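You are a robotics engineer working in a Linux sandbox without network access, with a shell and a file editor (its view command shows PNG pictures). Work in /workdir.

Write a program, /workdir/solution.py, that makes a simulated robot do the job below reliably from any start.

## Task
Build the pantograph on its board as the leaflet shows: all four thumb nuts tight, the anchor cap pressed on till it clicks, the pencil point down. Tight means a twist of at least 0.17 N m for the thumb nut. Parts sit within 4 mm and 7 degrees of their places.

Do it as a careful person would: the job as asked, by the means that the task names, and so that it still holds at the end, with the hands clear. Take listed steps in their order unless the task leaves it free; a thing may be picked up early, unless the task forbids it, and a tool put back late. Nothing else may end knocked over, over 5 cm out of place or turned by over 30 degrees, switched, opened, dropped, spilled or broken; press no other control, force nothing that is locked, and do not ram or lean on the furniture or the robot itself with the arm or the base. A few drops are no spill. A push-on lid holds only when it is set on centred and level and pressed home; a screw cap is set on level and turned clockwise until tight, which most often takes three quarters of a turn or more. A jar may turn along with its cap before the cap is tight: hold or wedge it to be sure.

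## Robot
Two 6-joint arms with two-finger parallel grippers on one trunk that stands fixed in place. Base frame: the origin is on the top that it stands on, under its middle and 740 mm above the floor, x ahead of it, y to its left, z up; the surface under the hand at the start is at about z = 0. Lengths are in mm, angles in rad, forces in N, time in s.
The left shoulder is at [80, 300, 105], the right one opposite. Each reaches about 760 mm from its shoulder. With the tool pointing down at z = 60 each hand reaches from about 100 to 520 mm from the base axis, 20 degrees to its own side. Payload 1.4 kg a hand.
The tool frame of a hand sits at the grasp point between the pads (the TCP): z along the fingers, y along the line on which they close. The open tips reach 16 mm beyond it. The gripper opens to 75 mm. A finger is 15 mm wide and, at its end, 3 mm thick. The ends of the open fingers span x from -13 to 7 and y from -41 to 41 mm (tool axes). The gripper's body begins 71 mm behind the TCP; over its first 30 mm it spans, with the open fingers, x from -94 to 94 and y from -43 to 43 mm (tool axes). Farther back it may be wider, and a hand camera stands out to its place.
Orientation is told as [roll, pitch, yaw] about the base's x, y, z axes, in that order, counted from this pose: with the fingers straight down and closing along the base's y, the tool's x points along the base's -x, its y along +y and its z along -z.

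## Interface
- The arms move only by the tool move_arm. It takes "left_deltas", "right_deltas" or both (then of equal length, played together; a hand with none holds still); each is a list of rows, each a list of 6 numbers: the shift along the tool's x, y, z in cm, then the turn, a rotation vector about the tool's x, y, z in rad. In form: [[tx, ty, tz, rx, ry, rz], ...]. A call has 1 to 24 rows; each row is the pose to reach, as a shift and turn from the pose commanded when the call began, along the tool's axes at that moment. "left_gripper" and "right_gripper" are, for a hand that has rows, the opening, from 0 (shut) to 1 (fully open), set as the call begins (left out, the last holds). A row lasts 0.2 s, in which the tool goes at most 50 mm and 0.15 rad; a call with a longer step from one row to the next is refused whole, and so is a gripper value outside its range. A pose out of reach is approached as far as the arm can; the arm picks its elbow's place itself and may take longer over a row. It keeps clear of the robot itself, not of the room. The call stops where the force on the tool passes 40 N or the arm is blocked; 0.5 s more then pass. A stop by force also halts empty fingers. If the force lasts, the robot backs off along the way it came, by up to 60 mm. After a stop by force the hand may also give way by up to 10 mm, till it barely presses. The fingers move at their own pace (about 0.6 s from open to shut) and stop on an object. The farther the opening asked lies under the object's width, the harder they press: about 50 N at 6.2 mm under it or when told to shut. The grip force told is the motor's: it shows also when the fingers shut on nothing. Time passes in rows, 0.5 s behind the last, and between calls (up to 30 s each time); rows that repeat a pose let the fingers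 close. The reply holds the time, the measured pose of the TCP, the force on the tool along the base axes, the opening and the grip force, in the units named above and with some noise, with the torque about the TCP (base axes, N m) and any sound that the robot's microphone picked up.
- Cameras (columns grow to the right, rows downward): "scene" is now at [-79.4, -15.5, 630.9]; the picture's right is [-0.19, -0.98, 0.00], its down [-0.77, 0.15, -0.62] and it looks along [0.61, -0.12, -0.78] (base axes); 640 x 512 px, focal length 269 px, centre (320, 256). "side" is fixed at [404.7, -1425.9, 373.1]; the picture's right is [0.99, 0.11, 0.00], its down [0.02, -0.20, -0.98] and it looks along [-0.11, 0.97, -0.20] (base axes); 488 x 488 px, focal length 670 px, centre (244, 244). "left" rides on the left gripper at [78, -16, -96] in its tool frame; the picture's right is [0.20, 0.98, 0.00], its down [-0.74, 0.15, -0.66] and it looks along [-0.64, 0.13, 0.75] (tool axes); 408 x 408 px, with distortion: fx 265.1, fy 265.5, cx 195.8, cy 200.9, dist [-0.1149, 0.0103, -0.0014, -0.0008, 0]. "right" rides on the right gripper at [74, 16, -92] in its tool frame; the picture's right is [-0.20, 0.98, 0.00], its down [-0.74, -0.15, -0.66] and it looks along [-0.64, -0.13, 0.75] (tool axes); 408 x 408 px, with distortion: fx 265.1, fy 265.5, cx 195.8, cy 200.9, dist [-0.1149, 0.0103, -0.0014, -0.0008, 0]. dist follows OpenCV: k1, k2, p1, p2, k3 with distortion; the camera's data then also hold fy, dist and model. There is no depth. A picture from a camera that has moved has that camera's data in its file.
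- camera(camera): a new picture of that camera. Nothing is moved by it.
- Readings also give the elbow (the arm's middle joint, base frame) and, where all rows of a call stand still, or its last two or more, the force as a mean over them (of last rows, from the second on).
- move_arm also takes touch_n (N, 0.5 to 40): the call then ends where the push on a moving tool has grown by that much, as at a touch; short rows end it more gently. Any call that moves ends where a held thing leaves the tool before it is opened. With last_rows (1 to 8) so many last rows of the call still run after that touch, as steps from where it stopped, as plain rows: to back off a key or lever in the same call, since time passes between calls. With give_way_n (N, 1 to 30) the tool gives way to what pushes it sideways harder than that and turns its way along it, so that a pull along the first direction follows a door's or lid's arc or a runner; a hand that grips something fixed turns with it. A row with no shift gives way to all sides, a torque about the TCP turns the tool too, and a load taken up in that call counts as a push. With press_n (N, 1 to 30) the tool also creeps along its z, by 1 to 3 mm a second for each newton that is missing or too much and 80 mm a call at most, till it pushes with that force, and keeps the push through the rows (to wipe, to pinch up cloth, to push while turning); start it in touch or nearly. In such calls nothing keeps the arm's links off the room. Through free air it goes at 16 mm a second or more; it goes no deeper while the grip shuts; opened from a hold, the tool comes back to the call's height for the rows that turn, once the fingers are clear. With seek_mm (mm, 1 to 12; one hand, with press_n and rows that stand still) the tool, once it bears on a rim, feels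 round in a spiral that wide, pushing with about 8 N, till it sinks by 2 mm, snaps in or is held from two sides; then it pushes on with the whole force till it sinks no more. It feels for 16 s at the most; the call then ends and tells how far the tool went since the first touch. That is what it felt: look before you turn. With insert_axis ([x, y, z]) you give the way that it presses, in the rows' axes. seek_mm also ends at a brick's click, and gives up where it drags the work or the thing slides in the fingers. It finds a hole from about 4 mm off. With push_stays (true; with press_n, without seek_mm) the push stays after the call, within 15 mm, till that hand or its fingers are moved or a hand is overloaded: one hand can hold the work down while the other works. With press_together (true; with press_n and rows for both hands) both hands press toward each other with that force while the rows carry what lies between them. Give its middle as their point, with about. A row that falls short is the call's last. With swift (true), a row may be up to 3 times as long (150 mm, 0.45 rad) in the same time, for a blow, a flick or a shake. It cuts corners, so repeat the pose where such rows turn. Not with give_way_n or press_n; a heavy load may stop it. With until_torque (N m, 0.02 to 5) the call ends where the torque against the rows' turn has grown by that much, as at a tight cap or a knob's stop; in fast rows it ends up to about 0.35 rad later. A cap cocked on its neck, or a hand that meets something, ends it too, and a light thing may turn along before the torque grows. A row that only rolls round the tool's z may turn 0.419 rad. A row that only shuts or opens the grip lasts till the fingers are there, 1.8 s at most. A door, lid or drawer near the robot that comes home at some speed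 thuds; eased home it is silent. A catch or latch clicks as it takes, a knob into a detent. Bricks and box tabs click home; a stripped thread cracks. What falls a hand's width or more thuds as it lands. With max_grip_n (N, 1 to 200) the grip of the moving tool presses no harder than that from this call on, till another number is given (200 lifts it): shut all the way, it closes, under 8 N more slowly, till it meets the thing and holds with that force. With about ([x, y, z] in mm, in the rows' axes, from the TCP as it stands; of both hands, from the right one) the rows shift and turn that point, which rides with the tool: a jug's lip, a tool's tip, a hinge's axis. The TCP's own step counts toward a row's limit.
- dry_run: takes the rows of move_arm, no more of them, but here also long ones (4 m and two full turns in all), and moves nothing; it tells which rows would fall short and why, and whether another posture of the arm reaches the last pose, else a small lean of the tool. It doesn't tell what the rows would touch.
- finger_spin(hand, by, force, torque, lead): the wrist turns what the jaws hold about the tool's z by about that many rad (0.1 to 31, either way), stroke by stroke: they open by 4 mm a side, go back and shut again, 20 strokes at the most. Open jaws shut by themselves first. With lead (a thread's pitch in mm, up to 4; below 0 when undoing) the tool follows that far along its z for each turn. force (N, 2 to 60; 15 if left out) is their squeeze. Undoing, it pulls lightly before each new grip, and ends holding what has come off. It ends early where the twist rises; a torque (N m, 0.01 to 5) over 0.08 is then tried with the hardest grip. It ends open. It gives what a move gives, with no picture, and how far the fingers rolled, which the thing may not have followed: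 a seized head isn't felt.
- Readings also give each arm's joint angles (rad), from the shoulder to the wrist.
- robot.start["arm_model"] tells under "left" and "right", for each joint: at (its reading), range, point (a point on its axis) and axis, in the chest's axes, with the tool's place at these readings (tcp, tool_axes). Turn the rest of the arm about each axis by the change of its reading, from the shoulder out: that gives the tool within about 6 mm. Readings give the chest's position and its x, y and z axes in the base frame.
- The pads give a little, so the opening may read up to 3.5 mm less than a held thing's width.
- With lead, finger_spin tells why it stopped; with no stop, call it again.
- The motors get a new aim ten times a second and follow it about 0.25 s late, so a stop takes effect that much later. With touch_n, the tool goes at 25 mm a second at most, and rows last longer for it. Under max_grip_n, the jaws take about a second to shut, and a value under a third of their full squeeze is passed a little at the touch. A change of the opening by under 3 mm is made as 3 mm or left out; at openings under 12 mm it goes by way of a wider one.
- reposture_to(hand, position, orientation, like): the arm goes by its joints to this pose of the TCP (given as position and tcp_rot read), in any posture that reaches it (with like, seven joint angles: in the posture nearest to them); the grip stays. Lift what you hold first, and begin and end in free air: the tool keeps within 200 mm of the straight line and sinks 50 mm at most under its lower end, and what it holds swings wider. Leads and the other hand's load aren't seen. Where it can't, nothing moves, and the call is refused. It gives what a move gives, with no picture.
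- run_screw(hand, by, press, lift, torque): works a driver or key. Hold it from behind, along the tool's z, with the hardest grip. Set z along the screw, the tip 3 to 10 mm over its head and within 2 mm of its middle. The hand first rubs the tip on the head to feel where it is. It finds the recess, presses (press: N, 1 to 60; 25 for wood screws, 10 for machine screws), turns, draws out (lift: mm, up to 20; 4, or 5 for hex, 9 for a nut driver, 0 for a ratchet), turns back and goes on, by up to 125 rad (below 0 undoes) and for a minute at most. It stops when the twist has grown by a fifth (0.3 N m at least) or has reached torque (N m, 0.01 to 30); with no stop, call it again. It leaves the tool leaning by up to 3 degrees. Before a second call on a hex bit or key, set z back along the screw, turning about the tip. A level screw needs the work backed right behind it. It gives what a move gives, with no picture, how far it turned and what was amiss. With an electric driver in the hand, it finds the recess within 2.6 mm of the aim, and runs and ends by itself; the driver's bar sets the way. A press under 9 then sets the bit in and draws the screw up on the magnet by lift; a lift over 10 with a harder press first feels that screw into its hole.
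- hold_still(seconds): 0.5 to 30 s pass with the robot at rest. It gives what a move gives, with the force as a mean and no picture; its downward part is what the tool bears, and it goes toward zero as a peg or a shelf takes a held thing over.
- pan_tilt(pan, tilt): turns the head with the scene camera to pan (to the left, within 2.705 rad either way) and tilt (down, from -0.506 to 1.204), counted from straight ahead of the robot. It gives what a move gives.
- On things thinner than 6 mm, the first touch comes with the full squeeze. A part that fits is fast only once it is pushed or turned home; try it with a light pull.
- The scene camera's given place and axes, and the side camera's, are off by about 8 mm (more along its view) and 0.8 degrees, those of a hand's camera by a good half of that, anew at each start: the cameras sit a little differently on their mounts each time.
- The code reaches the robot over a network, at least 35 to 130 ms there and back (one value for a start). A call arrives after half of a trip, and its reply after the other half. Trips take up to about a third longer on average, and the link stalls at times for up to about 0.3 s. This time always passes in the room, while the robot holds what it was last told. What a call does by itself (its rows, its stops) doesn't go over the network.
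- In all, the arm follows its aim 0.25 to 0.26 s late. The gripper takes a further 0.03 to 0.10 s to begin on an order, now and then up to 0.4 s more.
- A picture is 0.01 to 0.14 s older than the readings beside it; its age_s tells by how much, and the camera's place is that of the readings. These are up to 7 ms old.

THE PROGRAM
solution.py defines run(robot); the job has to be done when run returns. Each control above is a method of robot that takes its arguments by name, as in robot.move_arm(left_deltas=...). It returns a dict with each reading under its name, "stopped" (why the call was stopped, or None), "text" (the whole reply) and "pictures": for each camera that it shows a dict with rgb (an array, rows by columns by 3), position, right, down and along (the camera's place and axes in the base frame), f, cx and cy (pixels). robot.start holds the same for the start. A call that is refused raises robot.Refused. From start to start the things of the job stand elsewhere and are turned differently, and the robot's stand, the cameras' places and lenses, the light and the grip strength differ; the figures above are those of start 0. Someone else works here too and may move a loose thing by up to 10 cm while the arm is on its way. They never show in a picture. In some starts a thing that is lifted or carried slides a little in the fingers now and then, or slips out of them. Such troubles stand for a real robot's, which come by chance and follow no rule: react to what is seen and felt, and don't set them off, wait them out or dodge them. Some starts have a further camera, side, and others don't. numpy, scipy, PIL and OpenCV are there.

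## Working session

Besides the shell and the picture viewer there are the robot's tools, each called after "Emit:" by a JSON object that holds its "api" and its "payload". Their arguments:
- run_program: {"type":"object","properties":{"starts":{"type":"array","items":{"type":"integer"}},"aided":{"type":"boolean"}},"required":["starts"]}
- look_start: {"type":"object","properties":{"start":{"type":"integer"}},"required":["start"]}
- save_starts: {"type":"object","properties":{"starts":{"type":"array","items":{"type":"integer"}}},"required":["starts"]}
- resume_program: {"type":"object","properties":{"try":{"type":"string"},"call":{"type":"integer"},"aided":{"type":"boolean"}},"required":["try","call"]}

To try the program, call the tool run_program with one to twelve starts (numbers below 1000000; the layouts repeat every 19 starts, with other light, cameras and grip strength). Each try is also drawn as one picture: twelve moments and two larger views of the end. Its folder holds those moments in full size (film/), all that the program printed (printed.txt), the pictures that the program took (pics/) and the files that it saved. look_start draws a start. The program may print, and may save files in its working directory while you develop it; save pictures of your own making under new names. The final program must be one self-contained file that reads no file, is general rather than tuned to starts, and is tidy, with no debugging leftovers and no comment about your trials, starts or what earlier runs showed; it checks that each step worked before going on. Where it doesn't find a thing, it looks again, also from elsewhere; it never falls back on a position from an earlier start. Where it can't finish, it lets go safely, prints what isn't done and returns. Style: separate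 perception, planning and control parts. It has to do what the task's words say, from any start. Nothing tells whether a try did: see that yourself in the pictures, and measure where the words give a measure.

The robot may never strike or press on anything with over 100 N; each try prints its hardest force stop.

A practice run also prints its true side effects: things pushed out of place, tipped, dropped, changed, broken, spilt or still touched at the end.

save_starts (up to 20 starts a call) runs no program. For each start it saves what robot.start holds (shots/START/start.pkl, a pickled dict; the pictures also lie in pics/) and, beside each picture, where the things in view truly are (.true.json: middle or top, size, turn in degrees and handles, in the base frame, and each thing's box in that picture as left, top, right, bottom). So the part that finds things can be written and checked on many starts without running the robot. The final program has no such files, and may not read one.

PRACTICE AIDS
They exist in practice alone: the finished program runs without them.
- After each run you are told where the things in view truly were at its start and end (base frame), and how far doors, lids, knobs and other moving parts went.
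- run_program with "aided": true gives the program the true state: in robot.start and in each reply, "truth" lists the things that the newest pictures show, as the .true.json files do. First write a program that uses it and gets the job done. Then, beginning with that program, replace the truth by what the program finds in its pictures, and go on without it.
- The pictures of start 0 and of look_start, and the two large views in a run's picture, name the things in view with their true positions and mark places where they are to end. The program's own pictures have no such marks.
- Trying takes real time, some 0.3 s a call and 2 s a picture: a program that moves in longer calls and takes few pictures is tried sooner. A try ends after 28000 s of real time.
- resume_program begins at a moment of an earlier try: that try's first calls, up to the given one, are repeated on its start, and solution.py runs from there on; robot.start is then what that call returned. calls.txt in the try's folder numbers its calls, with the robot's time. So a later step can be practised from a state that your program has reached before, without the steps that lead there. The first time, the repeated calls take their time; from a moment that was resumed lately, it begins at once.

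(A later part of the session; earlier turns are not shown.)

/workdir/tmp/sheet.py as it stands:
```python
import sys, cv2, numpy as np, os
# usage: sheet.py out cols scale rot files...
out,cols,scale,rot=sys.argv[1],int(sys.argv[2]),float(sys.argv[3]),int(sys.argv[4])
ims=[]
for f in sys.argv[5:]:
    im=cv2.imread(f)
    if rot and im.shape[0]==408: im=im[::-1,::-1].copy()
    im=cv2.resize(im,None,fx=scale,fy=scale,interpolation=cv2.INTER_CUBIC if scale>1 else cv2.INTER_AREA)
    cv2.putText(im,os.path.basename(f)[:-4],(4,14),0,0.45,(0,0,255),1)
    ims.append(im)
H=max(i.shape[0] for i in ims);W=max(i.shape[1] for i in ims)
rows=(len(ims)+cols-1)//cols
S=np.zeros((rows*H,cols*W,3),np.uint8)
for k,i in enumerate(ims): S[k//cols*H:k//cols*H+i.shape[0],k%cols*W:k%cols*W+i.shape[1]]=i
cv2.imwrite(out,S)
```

View /workdir/tmp/s.png

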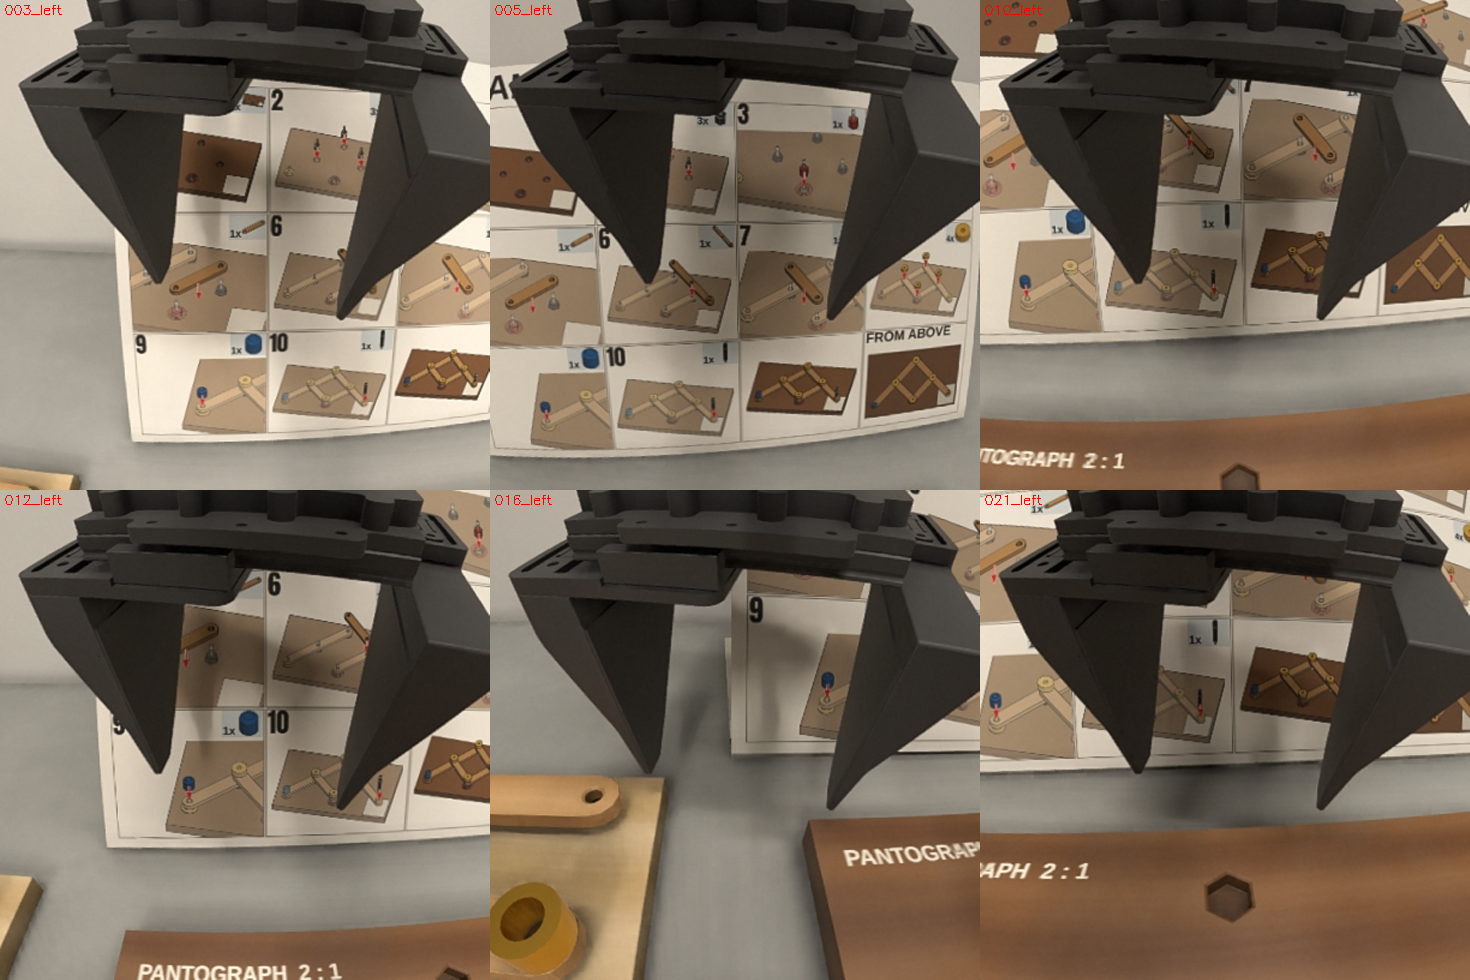

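```bash
mkdir -p /workdir/dev && cd /workdir && cat > dev/kin0.py <<'E'
import numpy as np, pickle
from scipy.spatial.transform import Rotation as Rot
np.set_printoptions(precision=3,suppress=True,linewidth=160)
def fk(m,q):
    R=np.eye(3);t=np.zeros(3);pts=[];axs=[]
    for i in range(7):
        a=np.array(m['axis'][i]);p=np.array(m['point'][i])
        pts.append(R@p+t);axs.append(R@a)
        if np.linalg.norm(a)<.5: continue
        Ri=Rot.from_rotvec(a/np.linalg.norm(a)*(q[i]-m['at'][i])).as_matrix()
        t=R@(p-Ri@p)+t;R=R@Ri
    return R@np.array(m['tcp'])+t,R@np.array(m['tool_axes']).T,np.array(pts),np.array(axs)
for s in [0,3,7,12]:
    d=pickle.load(open(f'shots/{s}/start.pkl','rb'))
    for h in ['left','right']:
        m=d['arm_model'][h]
        p,R,pts,axs=fk(m,[0,0,0,np.pi/2,np.pi/2,np.pi/2,0])
        print(s,h,p,R.ravel());
        if s==0: print(np.c_[pts,axs]); print(m['range'])
    print(d['pictures']['left']['f'],d['pictures']['left']['cx'],d['pictures']['left']['cy'],d['pictures']['left']['dist'],d['pictures']['right']['f'],d['pictures']['right']['cx'])
    for h in ['left','right']:
        R=Rot.from_euler('xyz',d[h+'_tcp_rot']).as_matrix()@np.diag([-1.,1,-1]);c=d['pictures'][h]
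        print(h,R.T@(c['position']-d[h+'_position']),R.T@c['right'],R.T@c['down'],R.T@c['along'])
E
python3 dev/kin0.py
```

```text
0 left [281.004 300.007  83.772] [-1. -0.  0. -0.  1. -0. -0. -0. -1.]
[[ 60.    300.    -40.9     0.      0.     -1.   ]
 [ 80.001 300.002  -0.     -0.      1.      0.   ]
 [ 80.001 300.002   0.      0.      0.      0.   ]
 [ 79.963 299.933 264.083  -0.      1.      0.   ]
 [325.    299.984 324.014  -0.      1.     -0.   ]
 [364.475 299.976 250.069   1.      0.     -0.   ]
 [324.996 300.046 214.806  -0.      0.      1.   ]]
[[-2.58309, 3.01942], [-1.53589, 2.05949], [0.0, 0.0], [0.03491, 3.05433], [-1.53589, 1.53589], [0.03491, 3.10669], [-2.05949, 2.05949]]
0 right [ 281.067 -300.019   83.752] [-1. -0.  0.  0.  1.  0. -0.  0. -1.]
[[  60.    -300.     -40.9      0.       0.       1.   ]
 [  79.994 -299.969    0.      -0.       1.       0.   ]
 [  79.994 -299.969    0.       0.       0.       0.   ]
 [  80.032 -299.973  264.043   -0.       1.       0.   ]
 [ 324.941 -299.962  324.008   -0.       1.       0.   ]
 [ 364.522 -300.057  250.032   -1.      -0.      -0.   ]
 [ 324.997 -300.019  214.701    0.       0.      -1.   ]]
[[-2.58309, 3.01942], [-1.53589, 2.05949], [0.0, 0.0], [0.03491, 3.05433], [-1.53589, 1.53589], [0.03491, 3.10669], [-2.05949, 2.05949]]
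265.1 195.8 200.9 [-0.115  0.01  -0.001 -0.001  0.   ] 265.1 195.8
left [ 77.751 -16.464 -96.653] [0.203 0.979 0.   ] [-0.739  0.154 -0.656] [-0.642  0.133  0.755]
right [ 74.024  15.262 -91.883] [-0.204  0.979  0.002] [-0.739 -0.153 -0.657] [-0.642 -0.135  0.754]
3 left [281.    300.013  83.725] [-1.  0.  0.  0.  1.  0. -0.  0. -1.]
3 right [ 281.019 -299.988   83.737] [-1. -0. -0. -0.  1. -0.  0. -0. -1.]
265.1 195.8 200.9 [-0.115  0.01  -0.001 -0.001  0.   ] 265.1 195.8
left [ 77.415 -16.472 -96.616] [0.202 0.979 0.   ] [-0.738  0.152 -0.658] [-0.644  0.133  0.753]
right [ 77.954  15.063 -96.811] [-0.204  0.979 -0.001] [-0.738 -0.154 -0.657] [-0.644 -0.133  0.754]
7 left [281.021 299.991  83.756] [-1.  0.  0.  0.  1.  0. -0.  0. -1.]
7 right [ 281.039 -299.974   83.711] [-1. -0.  0. -0.  1.  0. -0.  0. -1.]
265.1 195.8 200.9 [-0.115  0.01  -0.001 -0.001  0.   ] 265.1 195.8
left [ 79.03  -16.06  -96.526] [0.204 0.979 0.   ] [-0.738  0.154 -0.657] [-0.643  0.134  0.754]
right [ 78.674  17.41  -96.688] [-0.203  0.979  0.002] [-0.737 -0.152 -0.658] [-0.644 -0.135  0.753]
12 left [280.998 299.967  83.74 ] [-1. -0.  0. -0.  1. -0. -0. -0. -1.]
12 right [ 281.032 -299.932   83.718] [-1. -0.  0. -0.  1. -0. -0. -0. -1.]
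265.1 195.8 200.9 [-0.115  0.01  -0.001 -0.001  0.   ] 265.1 195.8
left [ 78.047 -15.384 -96.875] [0.203 0.979 0.   ] [-0.74   0.154 -0.655] [-0.642  0.133  0.755]
right [ 77.375  16.812 -96.758] [-0.204  0.979  0.001] [-0.739 -0.153 -0.656] [-0.642 -0.135  0.755]
```

```bash
cd /workdir && cat > dev/k.py <<'E'
import numpy as np, pickle, time
from scipy.spatial.transform import Rotation as Rot
DOWN=np.diag([-1.,1,-1])
def rpy(r): return Rot.from_euler('xyz',r).as_matrix()@DOWN
def rx(a): c,s=np.cos(a),np.sin(a); return np.array([[1,0,0],[0,c,-s],[0,s,c]])
def ry(a): c,s=np.cos(a),np.sin(a); return np.array([[c,0,s],[0,1,0],[-s,0,c]])
def rz(a): c,s=np.cos(a),np.sin(a); return np.array([[c,-s,0],[s,c,0],[0,0,1]])
# canonical joints: yaw, shoulder, elbow, wrist pitch, wrist side, roll (all zero: upper arm upright, tool down)
SIGN={'left':np.array([-1,1,1,1,1,1.]),'right':np.array([1,1,1,1,-1,-1.])}
ZERO=np.array([0,0,np.pi/2,np.pi/2,np.pi/2,0])
def canon(h,q): return SIGN[h]*(np.array(q)[[0,1,3,4,5,6]]-ZERO)
def base(h): return np.array([60,300. if h=='left' else -300.,105])
LO=np.array([-2.5,-1.5,-1.536,-3.1,-1.53,-2.059]);HI=np.array([2.5,2.05,1.483,-0.035,1.53,2.059])
def fk(h,q,full=False):
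    R1=rz(q[0]);p1=base(h)
    p2=p1+R1@[20,0,0];R2=R1@ry(q[1])
    p3=p2+R2@[0,0,264.05];R3=R2@ry(q[2])
    p4=p3+R3@[245,0,59.95];R4=R3@ry(q[3])
    p5=p4+R4@[0,0,-73.95];R5=R4@rx(q[4])
    R6=R5@rz(q[5]);p=p5+R6@[-44,0,-166.3]
    if full:
        return p,R6@DOWN,np.array([p1,p2,p3,p4,p5,p5]),np.array([[0,0,1],R1[:,1],R1[:,1],R1[:,1],R4[:,0],R5[:,2]])
    return p,R6@DOWN
def jac(h,q):
    p,R,P,A=fk(h,q,True)
    return np.vstack([np.cross(A,p-P).T,A.T])
def ik(h,p,R):
    R6=R@DOWN;w=np.array(p)-R6@[-44,0,-166.3]-base(h)
    q0=np.arctan2(w[1],w[0]);M=rz(-q0)@R6
    q4=-np.arcsin(np.clip(M[1,2],-1,1));pit=np.arctan2(M[0,2],M[2,2]);q5=np.arctan2(M[1,0],M[1,1])
    r=np.hypot(w[0],w[1])-20+73.95*np.sin(pit);z=w[2]+73.95*np.cos(pit)
    a,b=264.05,np.hypot(245,59.95);d=np.hypot(r,z)
    if d>a+b-1: return None
    q1=np.arctan2(r,z)-np.arccos((a*a+d*d-b*b)/(2*a*d))
    f=np.arctan2(r-a*np.sin(q1),z-a*np.cos(q1))-np.arctan2(245,59.95)
    return np.array([q0,q1,f-q1,pit-f,q4,q5])
def margin(q): return -1 if q is None else min((q-LO).min(),(HI-q).min())
LOG=[]
class Arm:
    def __init__(s,robot,h):
        s.r=robot;s.h=h;s.last=robot.start
        s.p=np.array(robot.start[h+'_position'],float);s.R=rpy(robot.start[h+'_tcp_rot'])
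    def go(s,p,R,grip=None,hold=0,step=40,**kw):
        p=np.array(p,float)
        q=ik(s.h,p,R)
        if margin(q)<0.005: print('unreachable',p,q); return None
        q0=ik(s.h,s.p,s.R)
        d=s.R.T@(p-s.p); w=Rot.from_matrix(s.R.T@R).as_rotvec()
        n=int(max(np.linalg.norm(d)/step,np.linalg.norm(w)/0.12,np.abs(q-q0).max()/0.12))+1
        rows=[]
        for k in range(1,n+1):
            pk,Rk=fk(s.h,q0+(q-q0)*k/n)
            rows.append(list(np.r_[s.R.T@(pk-s.p)/10,Rot.from_matrix(s.R.T@Rk).as_rotvec()]))
        rows+=[rows[-1]]*hold
        a={s.h+'_deltas':rows}
        if grip is not None:a[s.h+'_gripper']=grip
        o=s.r.move_arm(**a,**kw)
        s.p=p;s.R=R;s.last=o
        LOG.append(('move',s.h,p,R,{k:v for k,v in o.items() if k!='pictures'}))
        if o['stopped'] or 'out of reach' in o['text']: print(o['text'])
        return o
    def pic(s):
        o=s.r.camera(camera=s.h)
        LOG.append(('pic',s.h,o['pictures'][s.h],{k:v for k,v in s.last.items() if k!='pictures'}))
        return o['pictures'][s.h]
def save(robot): pickle.dump((dict(robot.start),LOG),open('log.pkl','wb'))
def look_pose(h,target,dist,yaw,pitch,roll=0,off=(0,0,0)):
    R=rz(yaw)@ry(pitch)@rx(roll)@DOWN
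    sy=-1 if h=='left' else 1
    cam=np.array([78,16*sy,-96.]); al=np.array([-0.42,-0.1*sy,0.9]); al/=np.linalg.norm(al)
    return np.array(target)-R@(cam+al*dist),R
E
cat > dev/t1.py <<'E'
import sys; sys.path.insert(0,'dev')
from k import *
for s in [0,3,7,12]:
    d=pickle.load(open(f'shots/{s}/start.pkl','rb'))
    for h in ['left','right']:
        q=canon(h,d[h+'_joint angles']);p,R=fk(h,q)
        print(p-d[h+'_position'],Rot.from_matrix(R@rpy(d[h+'_tcp_rot']).T).as_rotvec(),ik(h,p,R)-q)
import re
print(canon('left',[0.01, 0.44, 0.0, 1.183, 1.506, 1.559, 0.017]))
for s in range(19):
    d=pickle.load(open(f'shots/{s}/start.pkl','rb'))
    o=[]
    for h in ['left','right']:
        R=rpy(d[h+'_tcp_rot']);c=d['pictures'][h]
        o+=list(R.T@(c['position']-d[h+'_position']))+list(R.T@c['along'])
    print(s,np.round(o,3).tolist(),c['f'])
E
python3 dev/t1.py
```

```text
[-0.12688186  0.09128764 -0.05217091] [0.00035255 0.00066081 0.00099543] [ 6.93889390e-18 -3.88578059e-16  3.33066907e-16  8.32667268e-17
  0.00000000e+00 -6.93889390e-18]
[ 0.00586649 -0.19476628 -0.442529  ] [-1.74179068e-03 -3.34901753e-05 -1.89289768e-03] [ 0.00000000e+00  1.11022302e-16 -1.11022302e-16  5.55111512e-17
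 -1.73472348e-18  0.00000000e+00]
[-0.11413418  0.3501398  -0.16365091] [ 0.0003601   0.00060959 -0.0010038 ] [-7.97972799e-17 -3.88578059e-16  3.33066907e-16  5.55111512e-17
  0.00000000e+00  7.97972799e-17]
[ 0.22843002 -0.00081577  0.42257297] [-3.69751363e-04 -2.48723582e-03  6.38967178e-06] [ 3.64291930e-17  5.55111512e-17 -1.11022302e-16  5.55111512e-17
  0.00000000e+00 -3.64291930e-17]
[-0.1172253  -0.29972004  0.04129891] [ 4.86416072e-04 -3.24082484e-04 -7.92091174e-06] [ 3.12250226e-17  5.55111512e-17  1.11022302e-16 -2.22044605e-16
  3.46944695e-18 -3.12250226e-17]
[-0.29814975  0.06899094 -0.27349513] [-4.80067228e-04  6.76866503e-04  7.67851608e-06] [ 2.42861287e-17 -2.77555756e-16  2.22044605e-16  5.55111512e-17
  0.00000000e+00 -2.42861287e-17]
[0.00034785 0.15414593 0.0618996 ] [-0.00163147  0.00058578  0.00101655] [ 7.63278329e-17  5.55111512e-17  1.11022302e-16 -5.55111512e-17
  0.00000000e+00 -7.28583860e-17]
[-0.08143139  0.00114807  0.04041748] [-1.53905303e-03  1.72417552e-04 -4.70324029e-06] [-2.22044605e-16  5.55111512e-16 -7.77156117e-16  2.49800181e-16
  2.25514052e-17  2.22044605e-16]
[-0.01        0.44       -0.38779633 -0.06479633 -0.01179633  0.017     ]
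0 [77.751, -16.464, -96.653, -0.642, 0.133, 0.755, 74.024, 15.262, -91.883, -0.642, -0.135, 0.754] 265.1
1 [78.585, -15.828, -96.619, -0.641, 0.133, 0.755, 77.869, 16.832, -96.843, -0.642, -0.134, 0.754] 265.1
2 [77.637, -15.806, -96.423, -0.643, 0.132, 0.754, 77.176, 16.063, -96.615, -0.644, -0.134, 0.753] 265.1
3 [77.415, -16.472, -96.616, -0.644, 0.133, 0.753, 77.954, 15.063, -96.811, -0.644, -0.133, 0.754] 265.1
4 [78.106, -17.029, -96.567, -0.642, 0.134, 0.755, 79.088, 15.565, -96.612, -0.642, -0.134, 0.755] 265.1
5 [77.787, -16.857, -96.592, -0.641, 0.133, 0.756, 78.877, 15.272, -96.635, -0.642, -0.133, 0.755] 265.1
6 [78.517, -16.662, -96.604, -0.643, 0.134, 0.754, 79.397, 16.113, -96.654, -0.643, -0.133, 0.754] 265.1
7 [79.03, -16.06, -96.526, -0.643, 0.134, 0.754, 78.674, 17.41, -96.688, -0.644, -0.135, 0.753] 265.1
8 [79.667, -17.08, -95.674, -0.642, 0.133, 0.755, 78.975, 16.136, -96.817, -0.643, -0.134, 0.754] 265.1
9 [79.28, -16.112, -96.424, -0.644, 0.135, 0.753, 78.693, 17.166, -96.585, -0.644, -0.132, 0.753] 265.1
10 [77.619, -16.772, -96.711, -0.643, 0.133, 0.755, 77.928, 15.188, -96.79, -0.643, -0.132, 0.755] 265.1
11 [78.502, -15.522, -96.89, -0.643, 0.133, 0.754, 77.372, 17.138, -96.865, -0.642, -0.134, 0.755] 265.1
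12 [78.047, -15.384, -96.875, -0.642, 0.133, 0.755, 77.375, 16.812, -96.758, -0.642, -0.135, 0.755] 265.1
13 [77.978, -16.908, -96.49, -0.643, 0.133, 0.754, 78.501, 15.389, -96.379, -0.643, -0.134, 0.754] 265.1
14 [78.708, -16.199, -96.064, -0.643, 0.134, 0.754, 78.924, 16.969, -96.482, -0.643, -0.133, 0.755] 265.1
15 [78.126, -15.477, -96.701, -0.644, 0.132, 0.754, 77.567, 16.841, -96.829, -0.643, -0.135, 0.754] 265.1
16 [77.252, -16.177, -96.498, -0.643, 0.133, 0.755, 77.571, 15.864, -96.64, -0.642, -0.133, 0.755] 265.1
17 [77.451, -15.564, -96.624, -0.643, 0.132, 0.754, 77.395, 15.885, -96.963, -0.643, -0.134, 0.754] 265.1
18 [77.834, -15.738, -96.541, -0.643, 0.133, 0.754, 77.893, 16.773, -96.66, -0.645, -0.133, 0.753] 265.1
```

```bash
cd /workdir && cat > solution.py <<'E'
import sys,os
sys.path.insert(0,'/workdir/dev')
from k import *
def run(robot):
    print(os.getcwd())
    L=Arm(robot,'left');R=Arm(robot,'right')
    T={}
    for t in robot.start['truth']: T.setdefault(t['name'],[]).append(t)
    # leaflet panels
    lc=np.array(T['leaflet'][0]['centre']); n=np.array([-.81,0,.59]); up=np.array([.59,0,.81])
    L.go([400,290,150],rpy([0,-.3,0]),grip=0)
    for row,v in enumerate([80,-5,-90]):
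        for u in ([150,50,-50,-150] if row%2==0 else [-150,-50,50,150]):
            tgt=lc+up*v+np.array([0,u,0])
            p,Rm=look_pose('left',tgt,175,-0.2,-0.55)
            if L.go(p,Rm): L.pic()
    L.go([330,200,130],rpy([0,-.1,0]),grip=1)
    rng=np.random.default_rng(0)
    c=np.array(T['pantograph board'][0]['centre']);c[2]=18
    k=0
    while k<50:
        tgt=c+rng.uniform(-1,1,3)*[60,110,0]
        p,Rm=look_pose('left',tgt,rng.uniform(150,260),rng.uniform(-1.6,1.2),rng.uniform(-.4,.4),rng.uniform(-.2,.2))
        if p[2]<75 or p[0]>370 or margin(ik('left',p,Rm))<0.03 or np.hypot(p[0]-60,p[1]-300)<150 or p[1]<30: continue
        L.go(p,Rm);L.pic();k+=1
    L.go([300,350,130],rpy([0,0,0]))
    for t in T['thumb nut'][1:]+T['pivot'][1:]+T['tracer pivot']+T['anchor cap']+T['thick pencil']:
        for yaw,pit,dist in[(0,0.0,200),(0.6,-0.5,190),(-.6,.3,210)]:
            p,Rm=look_pose('right',t['centre'],dist,yaw,pit)
            p[2]=max(p[2],110)
            if R.go(p,Rm): R.pic()
    save(robot)
E
```

```text
(no output)
```

Emit:
{"api": "run_program", "payload": {"starts": [3], "aided": true}}

```text
start 3: the program crashed; ended at 21 s after 25 calls; force stops 0; side effects: none; picture: runs/003_start3/film.png
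truly, at the start (base frame, mm): pantograph board middle [280.0, 183.0, 23.0], turned -87.0 degrees; pivot middle [304.0, -69.0, 34.0], turned -96.0 degrees; pivot middle [409.0, -215.0, 21.0], turned 145.0 degrees; pivot middle [293.0, -180.0, 34.0], turned -96.0 degrees; tracer pivot middle [287.0, -236.0, 34.0], turned -96.0 degrees; plain long bar middle [369.0, 540.0, 30.0], turned -87.0 degrees; socket bar middle [313.0, 537.0, 37.0], turned -87.0 degrees; short bar middle [257.0, 533.0, 30.0], turned -87.0 degrees; short bar middle [202.0, 530.0, 30.0], turned -87.0 degrees; thick pencil middle [363.0, -188.0, 44.0], turned -96.0 degrees; thumb nut middle [238.0, -41.0, 25.0], turned 129.0 degrees; thumb nut middle [253.0, -167.0, 25.0], turned -90.0 degrees; thumb nut middle [349.0, -274.0, 25.0], turned -152.0 degrees; thumb nut middle [202.0, -273.0, 11.0], turned 179.0 degrees; anchor cap middle [250.0, -281.0, 9.0], turned 56.0 degrees; leaflet middle [546.0, 186.0, 133.0], turned -86.0 degrees
truly, at the end (base frame, mm): pantograph board middle [280.0, 183.0, 23.0], turned -87.0 degrees; pivot middle [304.0, -69.0, 34.0], turned -96.0 degrees; pivot middle [409.0, -215.0, 21.0], turned 145.0 degrees; pivot middle [293.0, -180.0, 34.0], turned -96.0 degrees; tracer pivot middle [287.0, -236.0, 34.0], turned -96.0 degrees; plain long bar middle [369.0, 540.0, 30.0], turned -87.0 degrees; socket bar middle [313.0, 537.0, 37.0], turned -87.0 degrees; short bar middle [202.0, 530.0, 30.0], turned -87.0 degrees; thick pencil middle [363.0, -188.0, 44.0], turned -96.0 degrees; thumb nut middle [238.0, -41.0, 25.0], turned 129.0 degrees; thumb nut middle [253.0, -167.0, 25.0], turned -90.0 degrees; thumb nut middle [349.0, -274.0, 25.0], turned -152.0 degrees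; thumb nut middle [202.0, -273.0, 11.0], turned 179.0 degrees; anchor cap middle [250.0, -281.0, 9.0], turned 56.0 degrees; pivot board middle [291.0, -152.0, 20.0], turned -96.0 degrees; leaflet middle [547.0, 187.0, 133.0], turned -86.0 degrees
/workdir/runs/003_start3
unreachable [564.89464865 340.1750428  252.75535708] None
unreachable [564.89464865 240.1750428  252.75535708] None
unreachable [564.89464865 140.1750428  252.75535708] None
unreachable [564.89464865  40.1750428  252.75535708] None
unreachable [514.74464865  40.1750428  183.90535708] None
Traceback (most recent call last):
  File "solution.py", line 25, in run
    L.go(p,Rm);L.pic();k+=1
    ~~~~^^^^^^
  File "/workdir/dev/k.py", line 57, in go
    o=s.r.move_arm(**a,**kw)
Refused: the rows must be a list of 1 to 24 entries
```

```bash
cd /workdir && ls runs/003_start3/pics | grep png | tr '\n' ' '; python3 tmp/sheet.py tmp/s.png 3 1.3 1 $(ls runs/003_start3/pics/*_left.png | sed -n 2,7p)
```

```text
000_left.png 000_right.png 000_scene.png 000_side.png 003_left.png 005_left.png 008_left.png 010_left.png 012_left.png 014_left.png 017_left.png 020_left.png 023_left.png 025_left.png 027_left.png 
```

View /workdir/tmp/s.png

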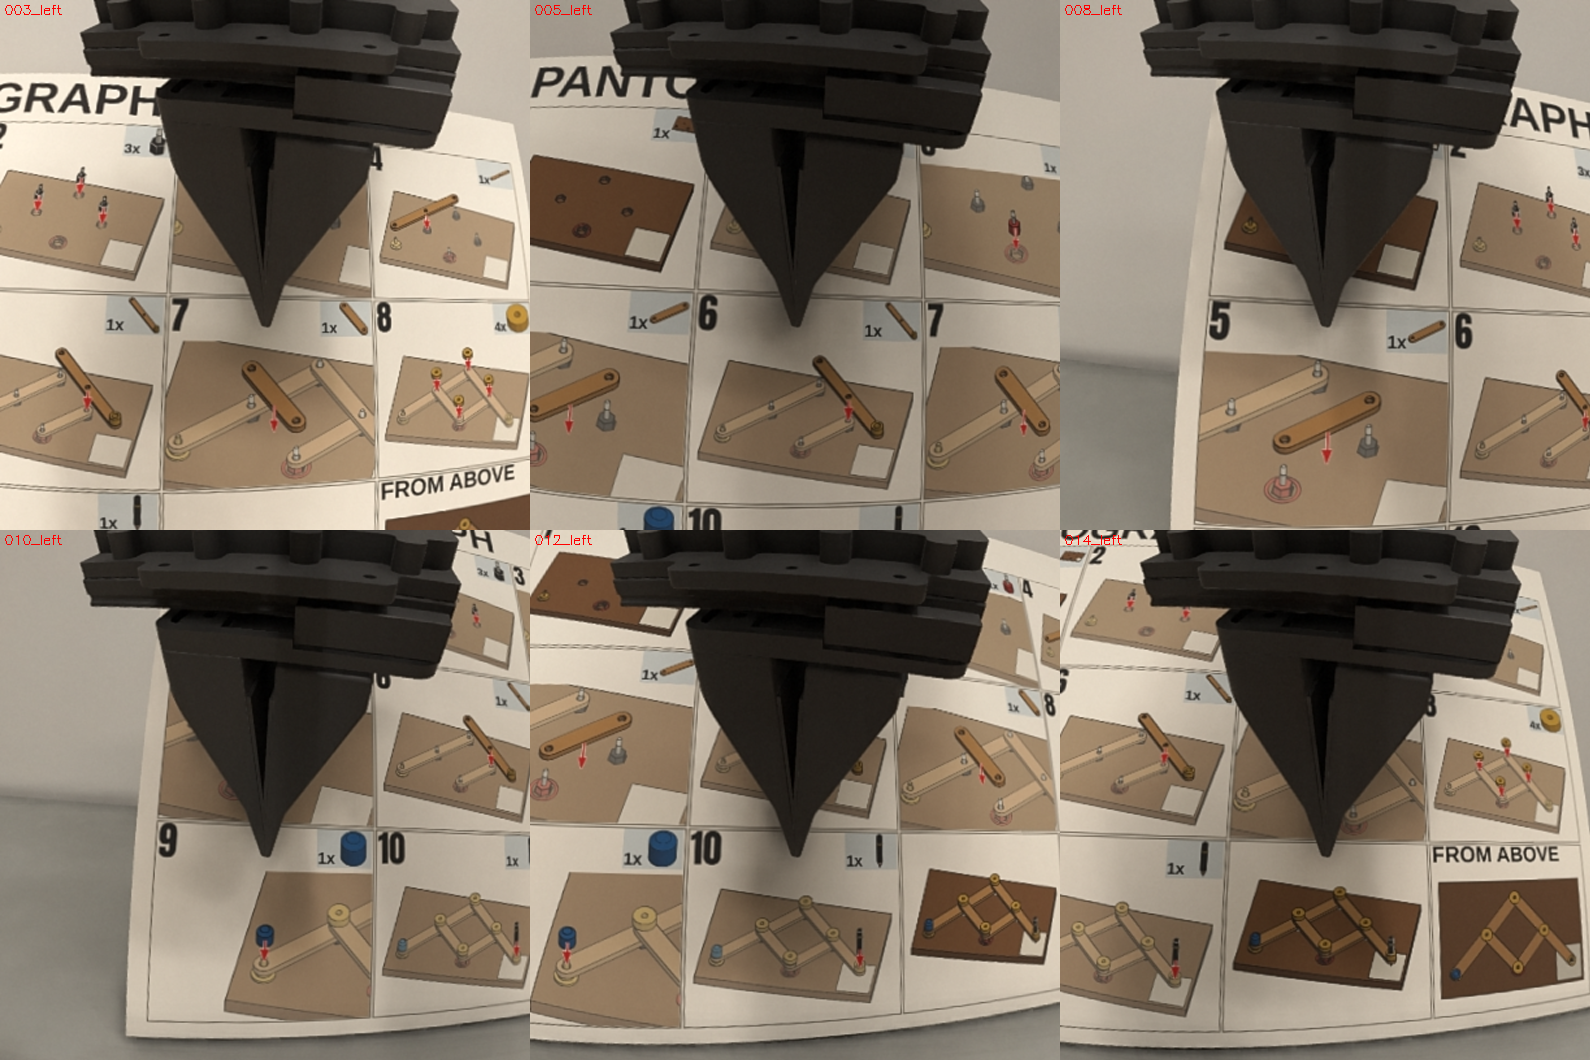

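```bash
cd /workdir && python3 - <<'E'
s=open('dev/k.py').read()
s=s.replace("        rows=[]\n        for k in range(1,n+1):","""        if n+hold>24:
            s.go(*fk(s.h,(q+q0)/2),grip=grip,step=step)
            return s.go(p,R,grip,hold,step,**kw)
        rows=[]
        for k in range(1,n+1):""")
open('dev/k.py','w').write(s)
s=open('solution.py').read()
a=s.index("    # leaflet panels");b=s.index("    L.go([330,200,130]")
s=s[:a]+s[b:]
open('solution.py','w').write(s)
E
```

```text
(no output)
```

Emit:
{"api": "run_program", "payload": {"starts": [3], "aided": true}}

```text
start 3: the program ran to its end; ended at 176 s after 145 calls; force stops 0; side effects: none; picture: runs/004_start3/film.png
truly, at the start (base frame, mm): pantograph board middle [280.0, 183.0, 23.0], turned -87.0 degrees; pivot middle [304.0, -69.0, 34.0], turned -96.0 degrees; pivot middle [409.0, -215.0, 21.0], turned 145.0 degrees; pivot middle [293.0, -180.0, 34.0], turned -96.0 degrees; tracer pivot middle [287.0, -236.0, 34.0], turned -96.0 degrees; plain long bar middle [369.0, 540.0, 30.0], turned -87.0 degrees; socket bar middle [313.0, 537.0, 37.0], turned -87.0 degrees; short bar middle [257.0, 533.0, 30.0], turned -87.0 degrees; short bar middle [202.0, 530.0, 30.0], turned -87.0 degrees; thick pencil middle [363.0, -188.0, 44.0], turned -96.0 degrees; thumb nut middle [238.0, -41.0, 25.0], turned 129.0 degrees; thumb nut middle [253.0, -167.0, 25.0], turned -90.0 degrees; thumb nut middle [349.0, -274.0, 25.0], turned -152.0 degrees; thumb nut middle [202.0, -273.0, 11.0], turned 179.0 degrees; anchor cap middle [250.0, -281.0, 9.0], turned 56.0 degrees; leaflet middle [546.0, 186.0, 133.0], turned -86.0 degrees
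truly, at the end (base frame, mm): pantograph board middle [280.0, 183.0, 23.0], turned -87.0 degrees; pivot middle [300.0, -62.0, 34.0], turned -94.0 degrees; pivot middle [407.0, -214.0, 21.0], turned 144.0 degrees; pivot middle [292.0, -173.0, 34.0], turned -94.0 degrees; tracer pivot middle [288.0, -229.0, 34.0], turned -94.0 degrees; plain long bar middle [369.0, 540.0, 30.0], turned -87.0 degrees; socket bar middle [313.0, 537.0, 37.0], turned -87.0 degrees; short bar middle [202.0, 530.0, 30.0], turned -87.0 degrees; thick pencil middle [360.0, -177.0, 44.0], turned -100.0 degrees; thumb nut middle [233.0, -35.0, 25.0], turned 131.0 degrees; thumb nut middle [252.0, -161.0, 25.0], turned -88.0 degrees; thumb nut middle [351.0, -265.0, 25.0], turned -150.0 degrees; thumb nut middle [203.0, -270.0, 10.0], turned -177.0 degrees; anchor cap middle [250.0, -281.0, 9.0], turned 56.0 degrees; pivot board middle [289.0, -144.0, 20.0], turned -94.0 degrees; bar board middle [285.0, 535.0, 13.0], turned -87.0 degrees
/workdir/runs/004_start3
unreachable [ 366.44288203 -279.82925249  117.23352907] [-0.08185367  0.51451826 -0.27317552  0.02118723  0.14689015 -0.49871896]
t: 143.6
left_position: [300.2, 351.1, 123.4]
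left_tcp_rot: [0.004, 0.012, 0.011]
left_contact_force: [1.9, 0.0, -1.2]
left_torque: [0.04, -0.07, 0.08]
left_gripper_width: 75.0
left_grasp_force: 0.1
left_joint angles: [-0.176, 0.073, 0.0, 1.758, 1.321, 1.578, -0.166]
left_elbow: [99.0, 307.0, 368.1]
right_position: [177.2, -289.2, 117.4]
right_tcp_rot: [0.094, -0.302, 0.33]
right_contact_force: [2.1, 2.1, 2.2]
right_torque: [-0.03, -0.03, -0.09]
right_gripper_width: 75.0
right_grasp_force: 0.0
right_joint angles: [-0.054, -0.696, 0.0, 2.297, 1.293, 1.372, -0.374]
right_elbow: [-89.0, -291.9, 308.1]
right hand out of reach, approached as far as the arm can: row 6 (row 6: the arm would meet the robot's body; short by 4.0 mm and 0.105 rad)
right joints allow a turn about the tool's z of: [0.0, -0.698]
chest position: [-0.1, -0.1, 105.0]
chest axes: [[1.0, 0.0, 0.0], [0.0, 1.0, 0.0], [0.0, 0.0, 1.0]]
head pan, tilt: [0.346, 1.18]
unreachable [ 426.44288203 -220.82925249  113.23352907] [ 0.0626008   0.81308827 -0.75037248  0.17649383  0.18281155 -0.6405703 ]
t: 158.2
left_position: [300.8, 351.1, 124.0]
left_tcp_rot: [0.005, 0.009, 0.01]
left_contact_force: [1.9, 0.0, -1.1]
left_torque: [0.07, -0.05, 0.05]
left_gripper_width: 75.0
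left_grasp_force: 0.0
left_joint angles: [-0.176, 0.072, 0.0, 1.756, 1.321, 1.576, -0.166]
left_elbow: [97.9, 307.0, 368.2]
right_position: [324.7, -215.2, 93.9]
right_tcp_rot: [-0.105, 0.424, -0.763]
right_contact_force: [-5.6, 1.0, -0.9]
right_torque: [-0.06, -0.06, 0.08]
right_gripper_width: 75.0
right_grasp_force: 0.1
right_joint angles: [0.063, 0.45, 0.0, 1.55, 1.515, 1.339, 0.759]
right_elbow: [195.0, -291.0, 342.9]
right hand out of reach, approached as far as the arm can: row 12 (row 12: joint 4 at its end (1 is at the shoulder); short by 6.0 mm and 0.087 rad)
right joints allow a turn about the tool's z of: [1.222, -0.349]
chest position: [-0.1, -0.1, 105.0]
chest axes: [[1.0, 0.0, 0.0], [0.0, 1.0, 0.0], [0.0, 0.0, 1.0]]
head pan, tilt: [0.346, 1.18]
unreachable [ 380.44288203 -193.82925249  136.23352907] [ 0.1373337   0.58306454 -0.45737376  0.09941854  0.20001407 -0.71465093]
```

```bash
cd /workdir && python3 tmp/sheet.py tmp/s.png 4 1.15 1 $(ls runs/004_start3/pics/*_right.png | sed -n '2,13p'); python3 tmp/sheet.py tmp/s2.png 4 1.0 1 $(ls runs/004_start3/pics/*_left.png | sed -n '2,9p')
```

```text
(no output)
```

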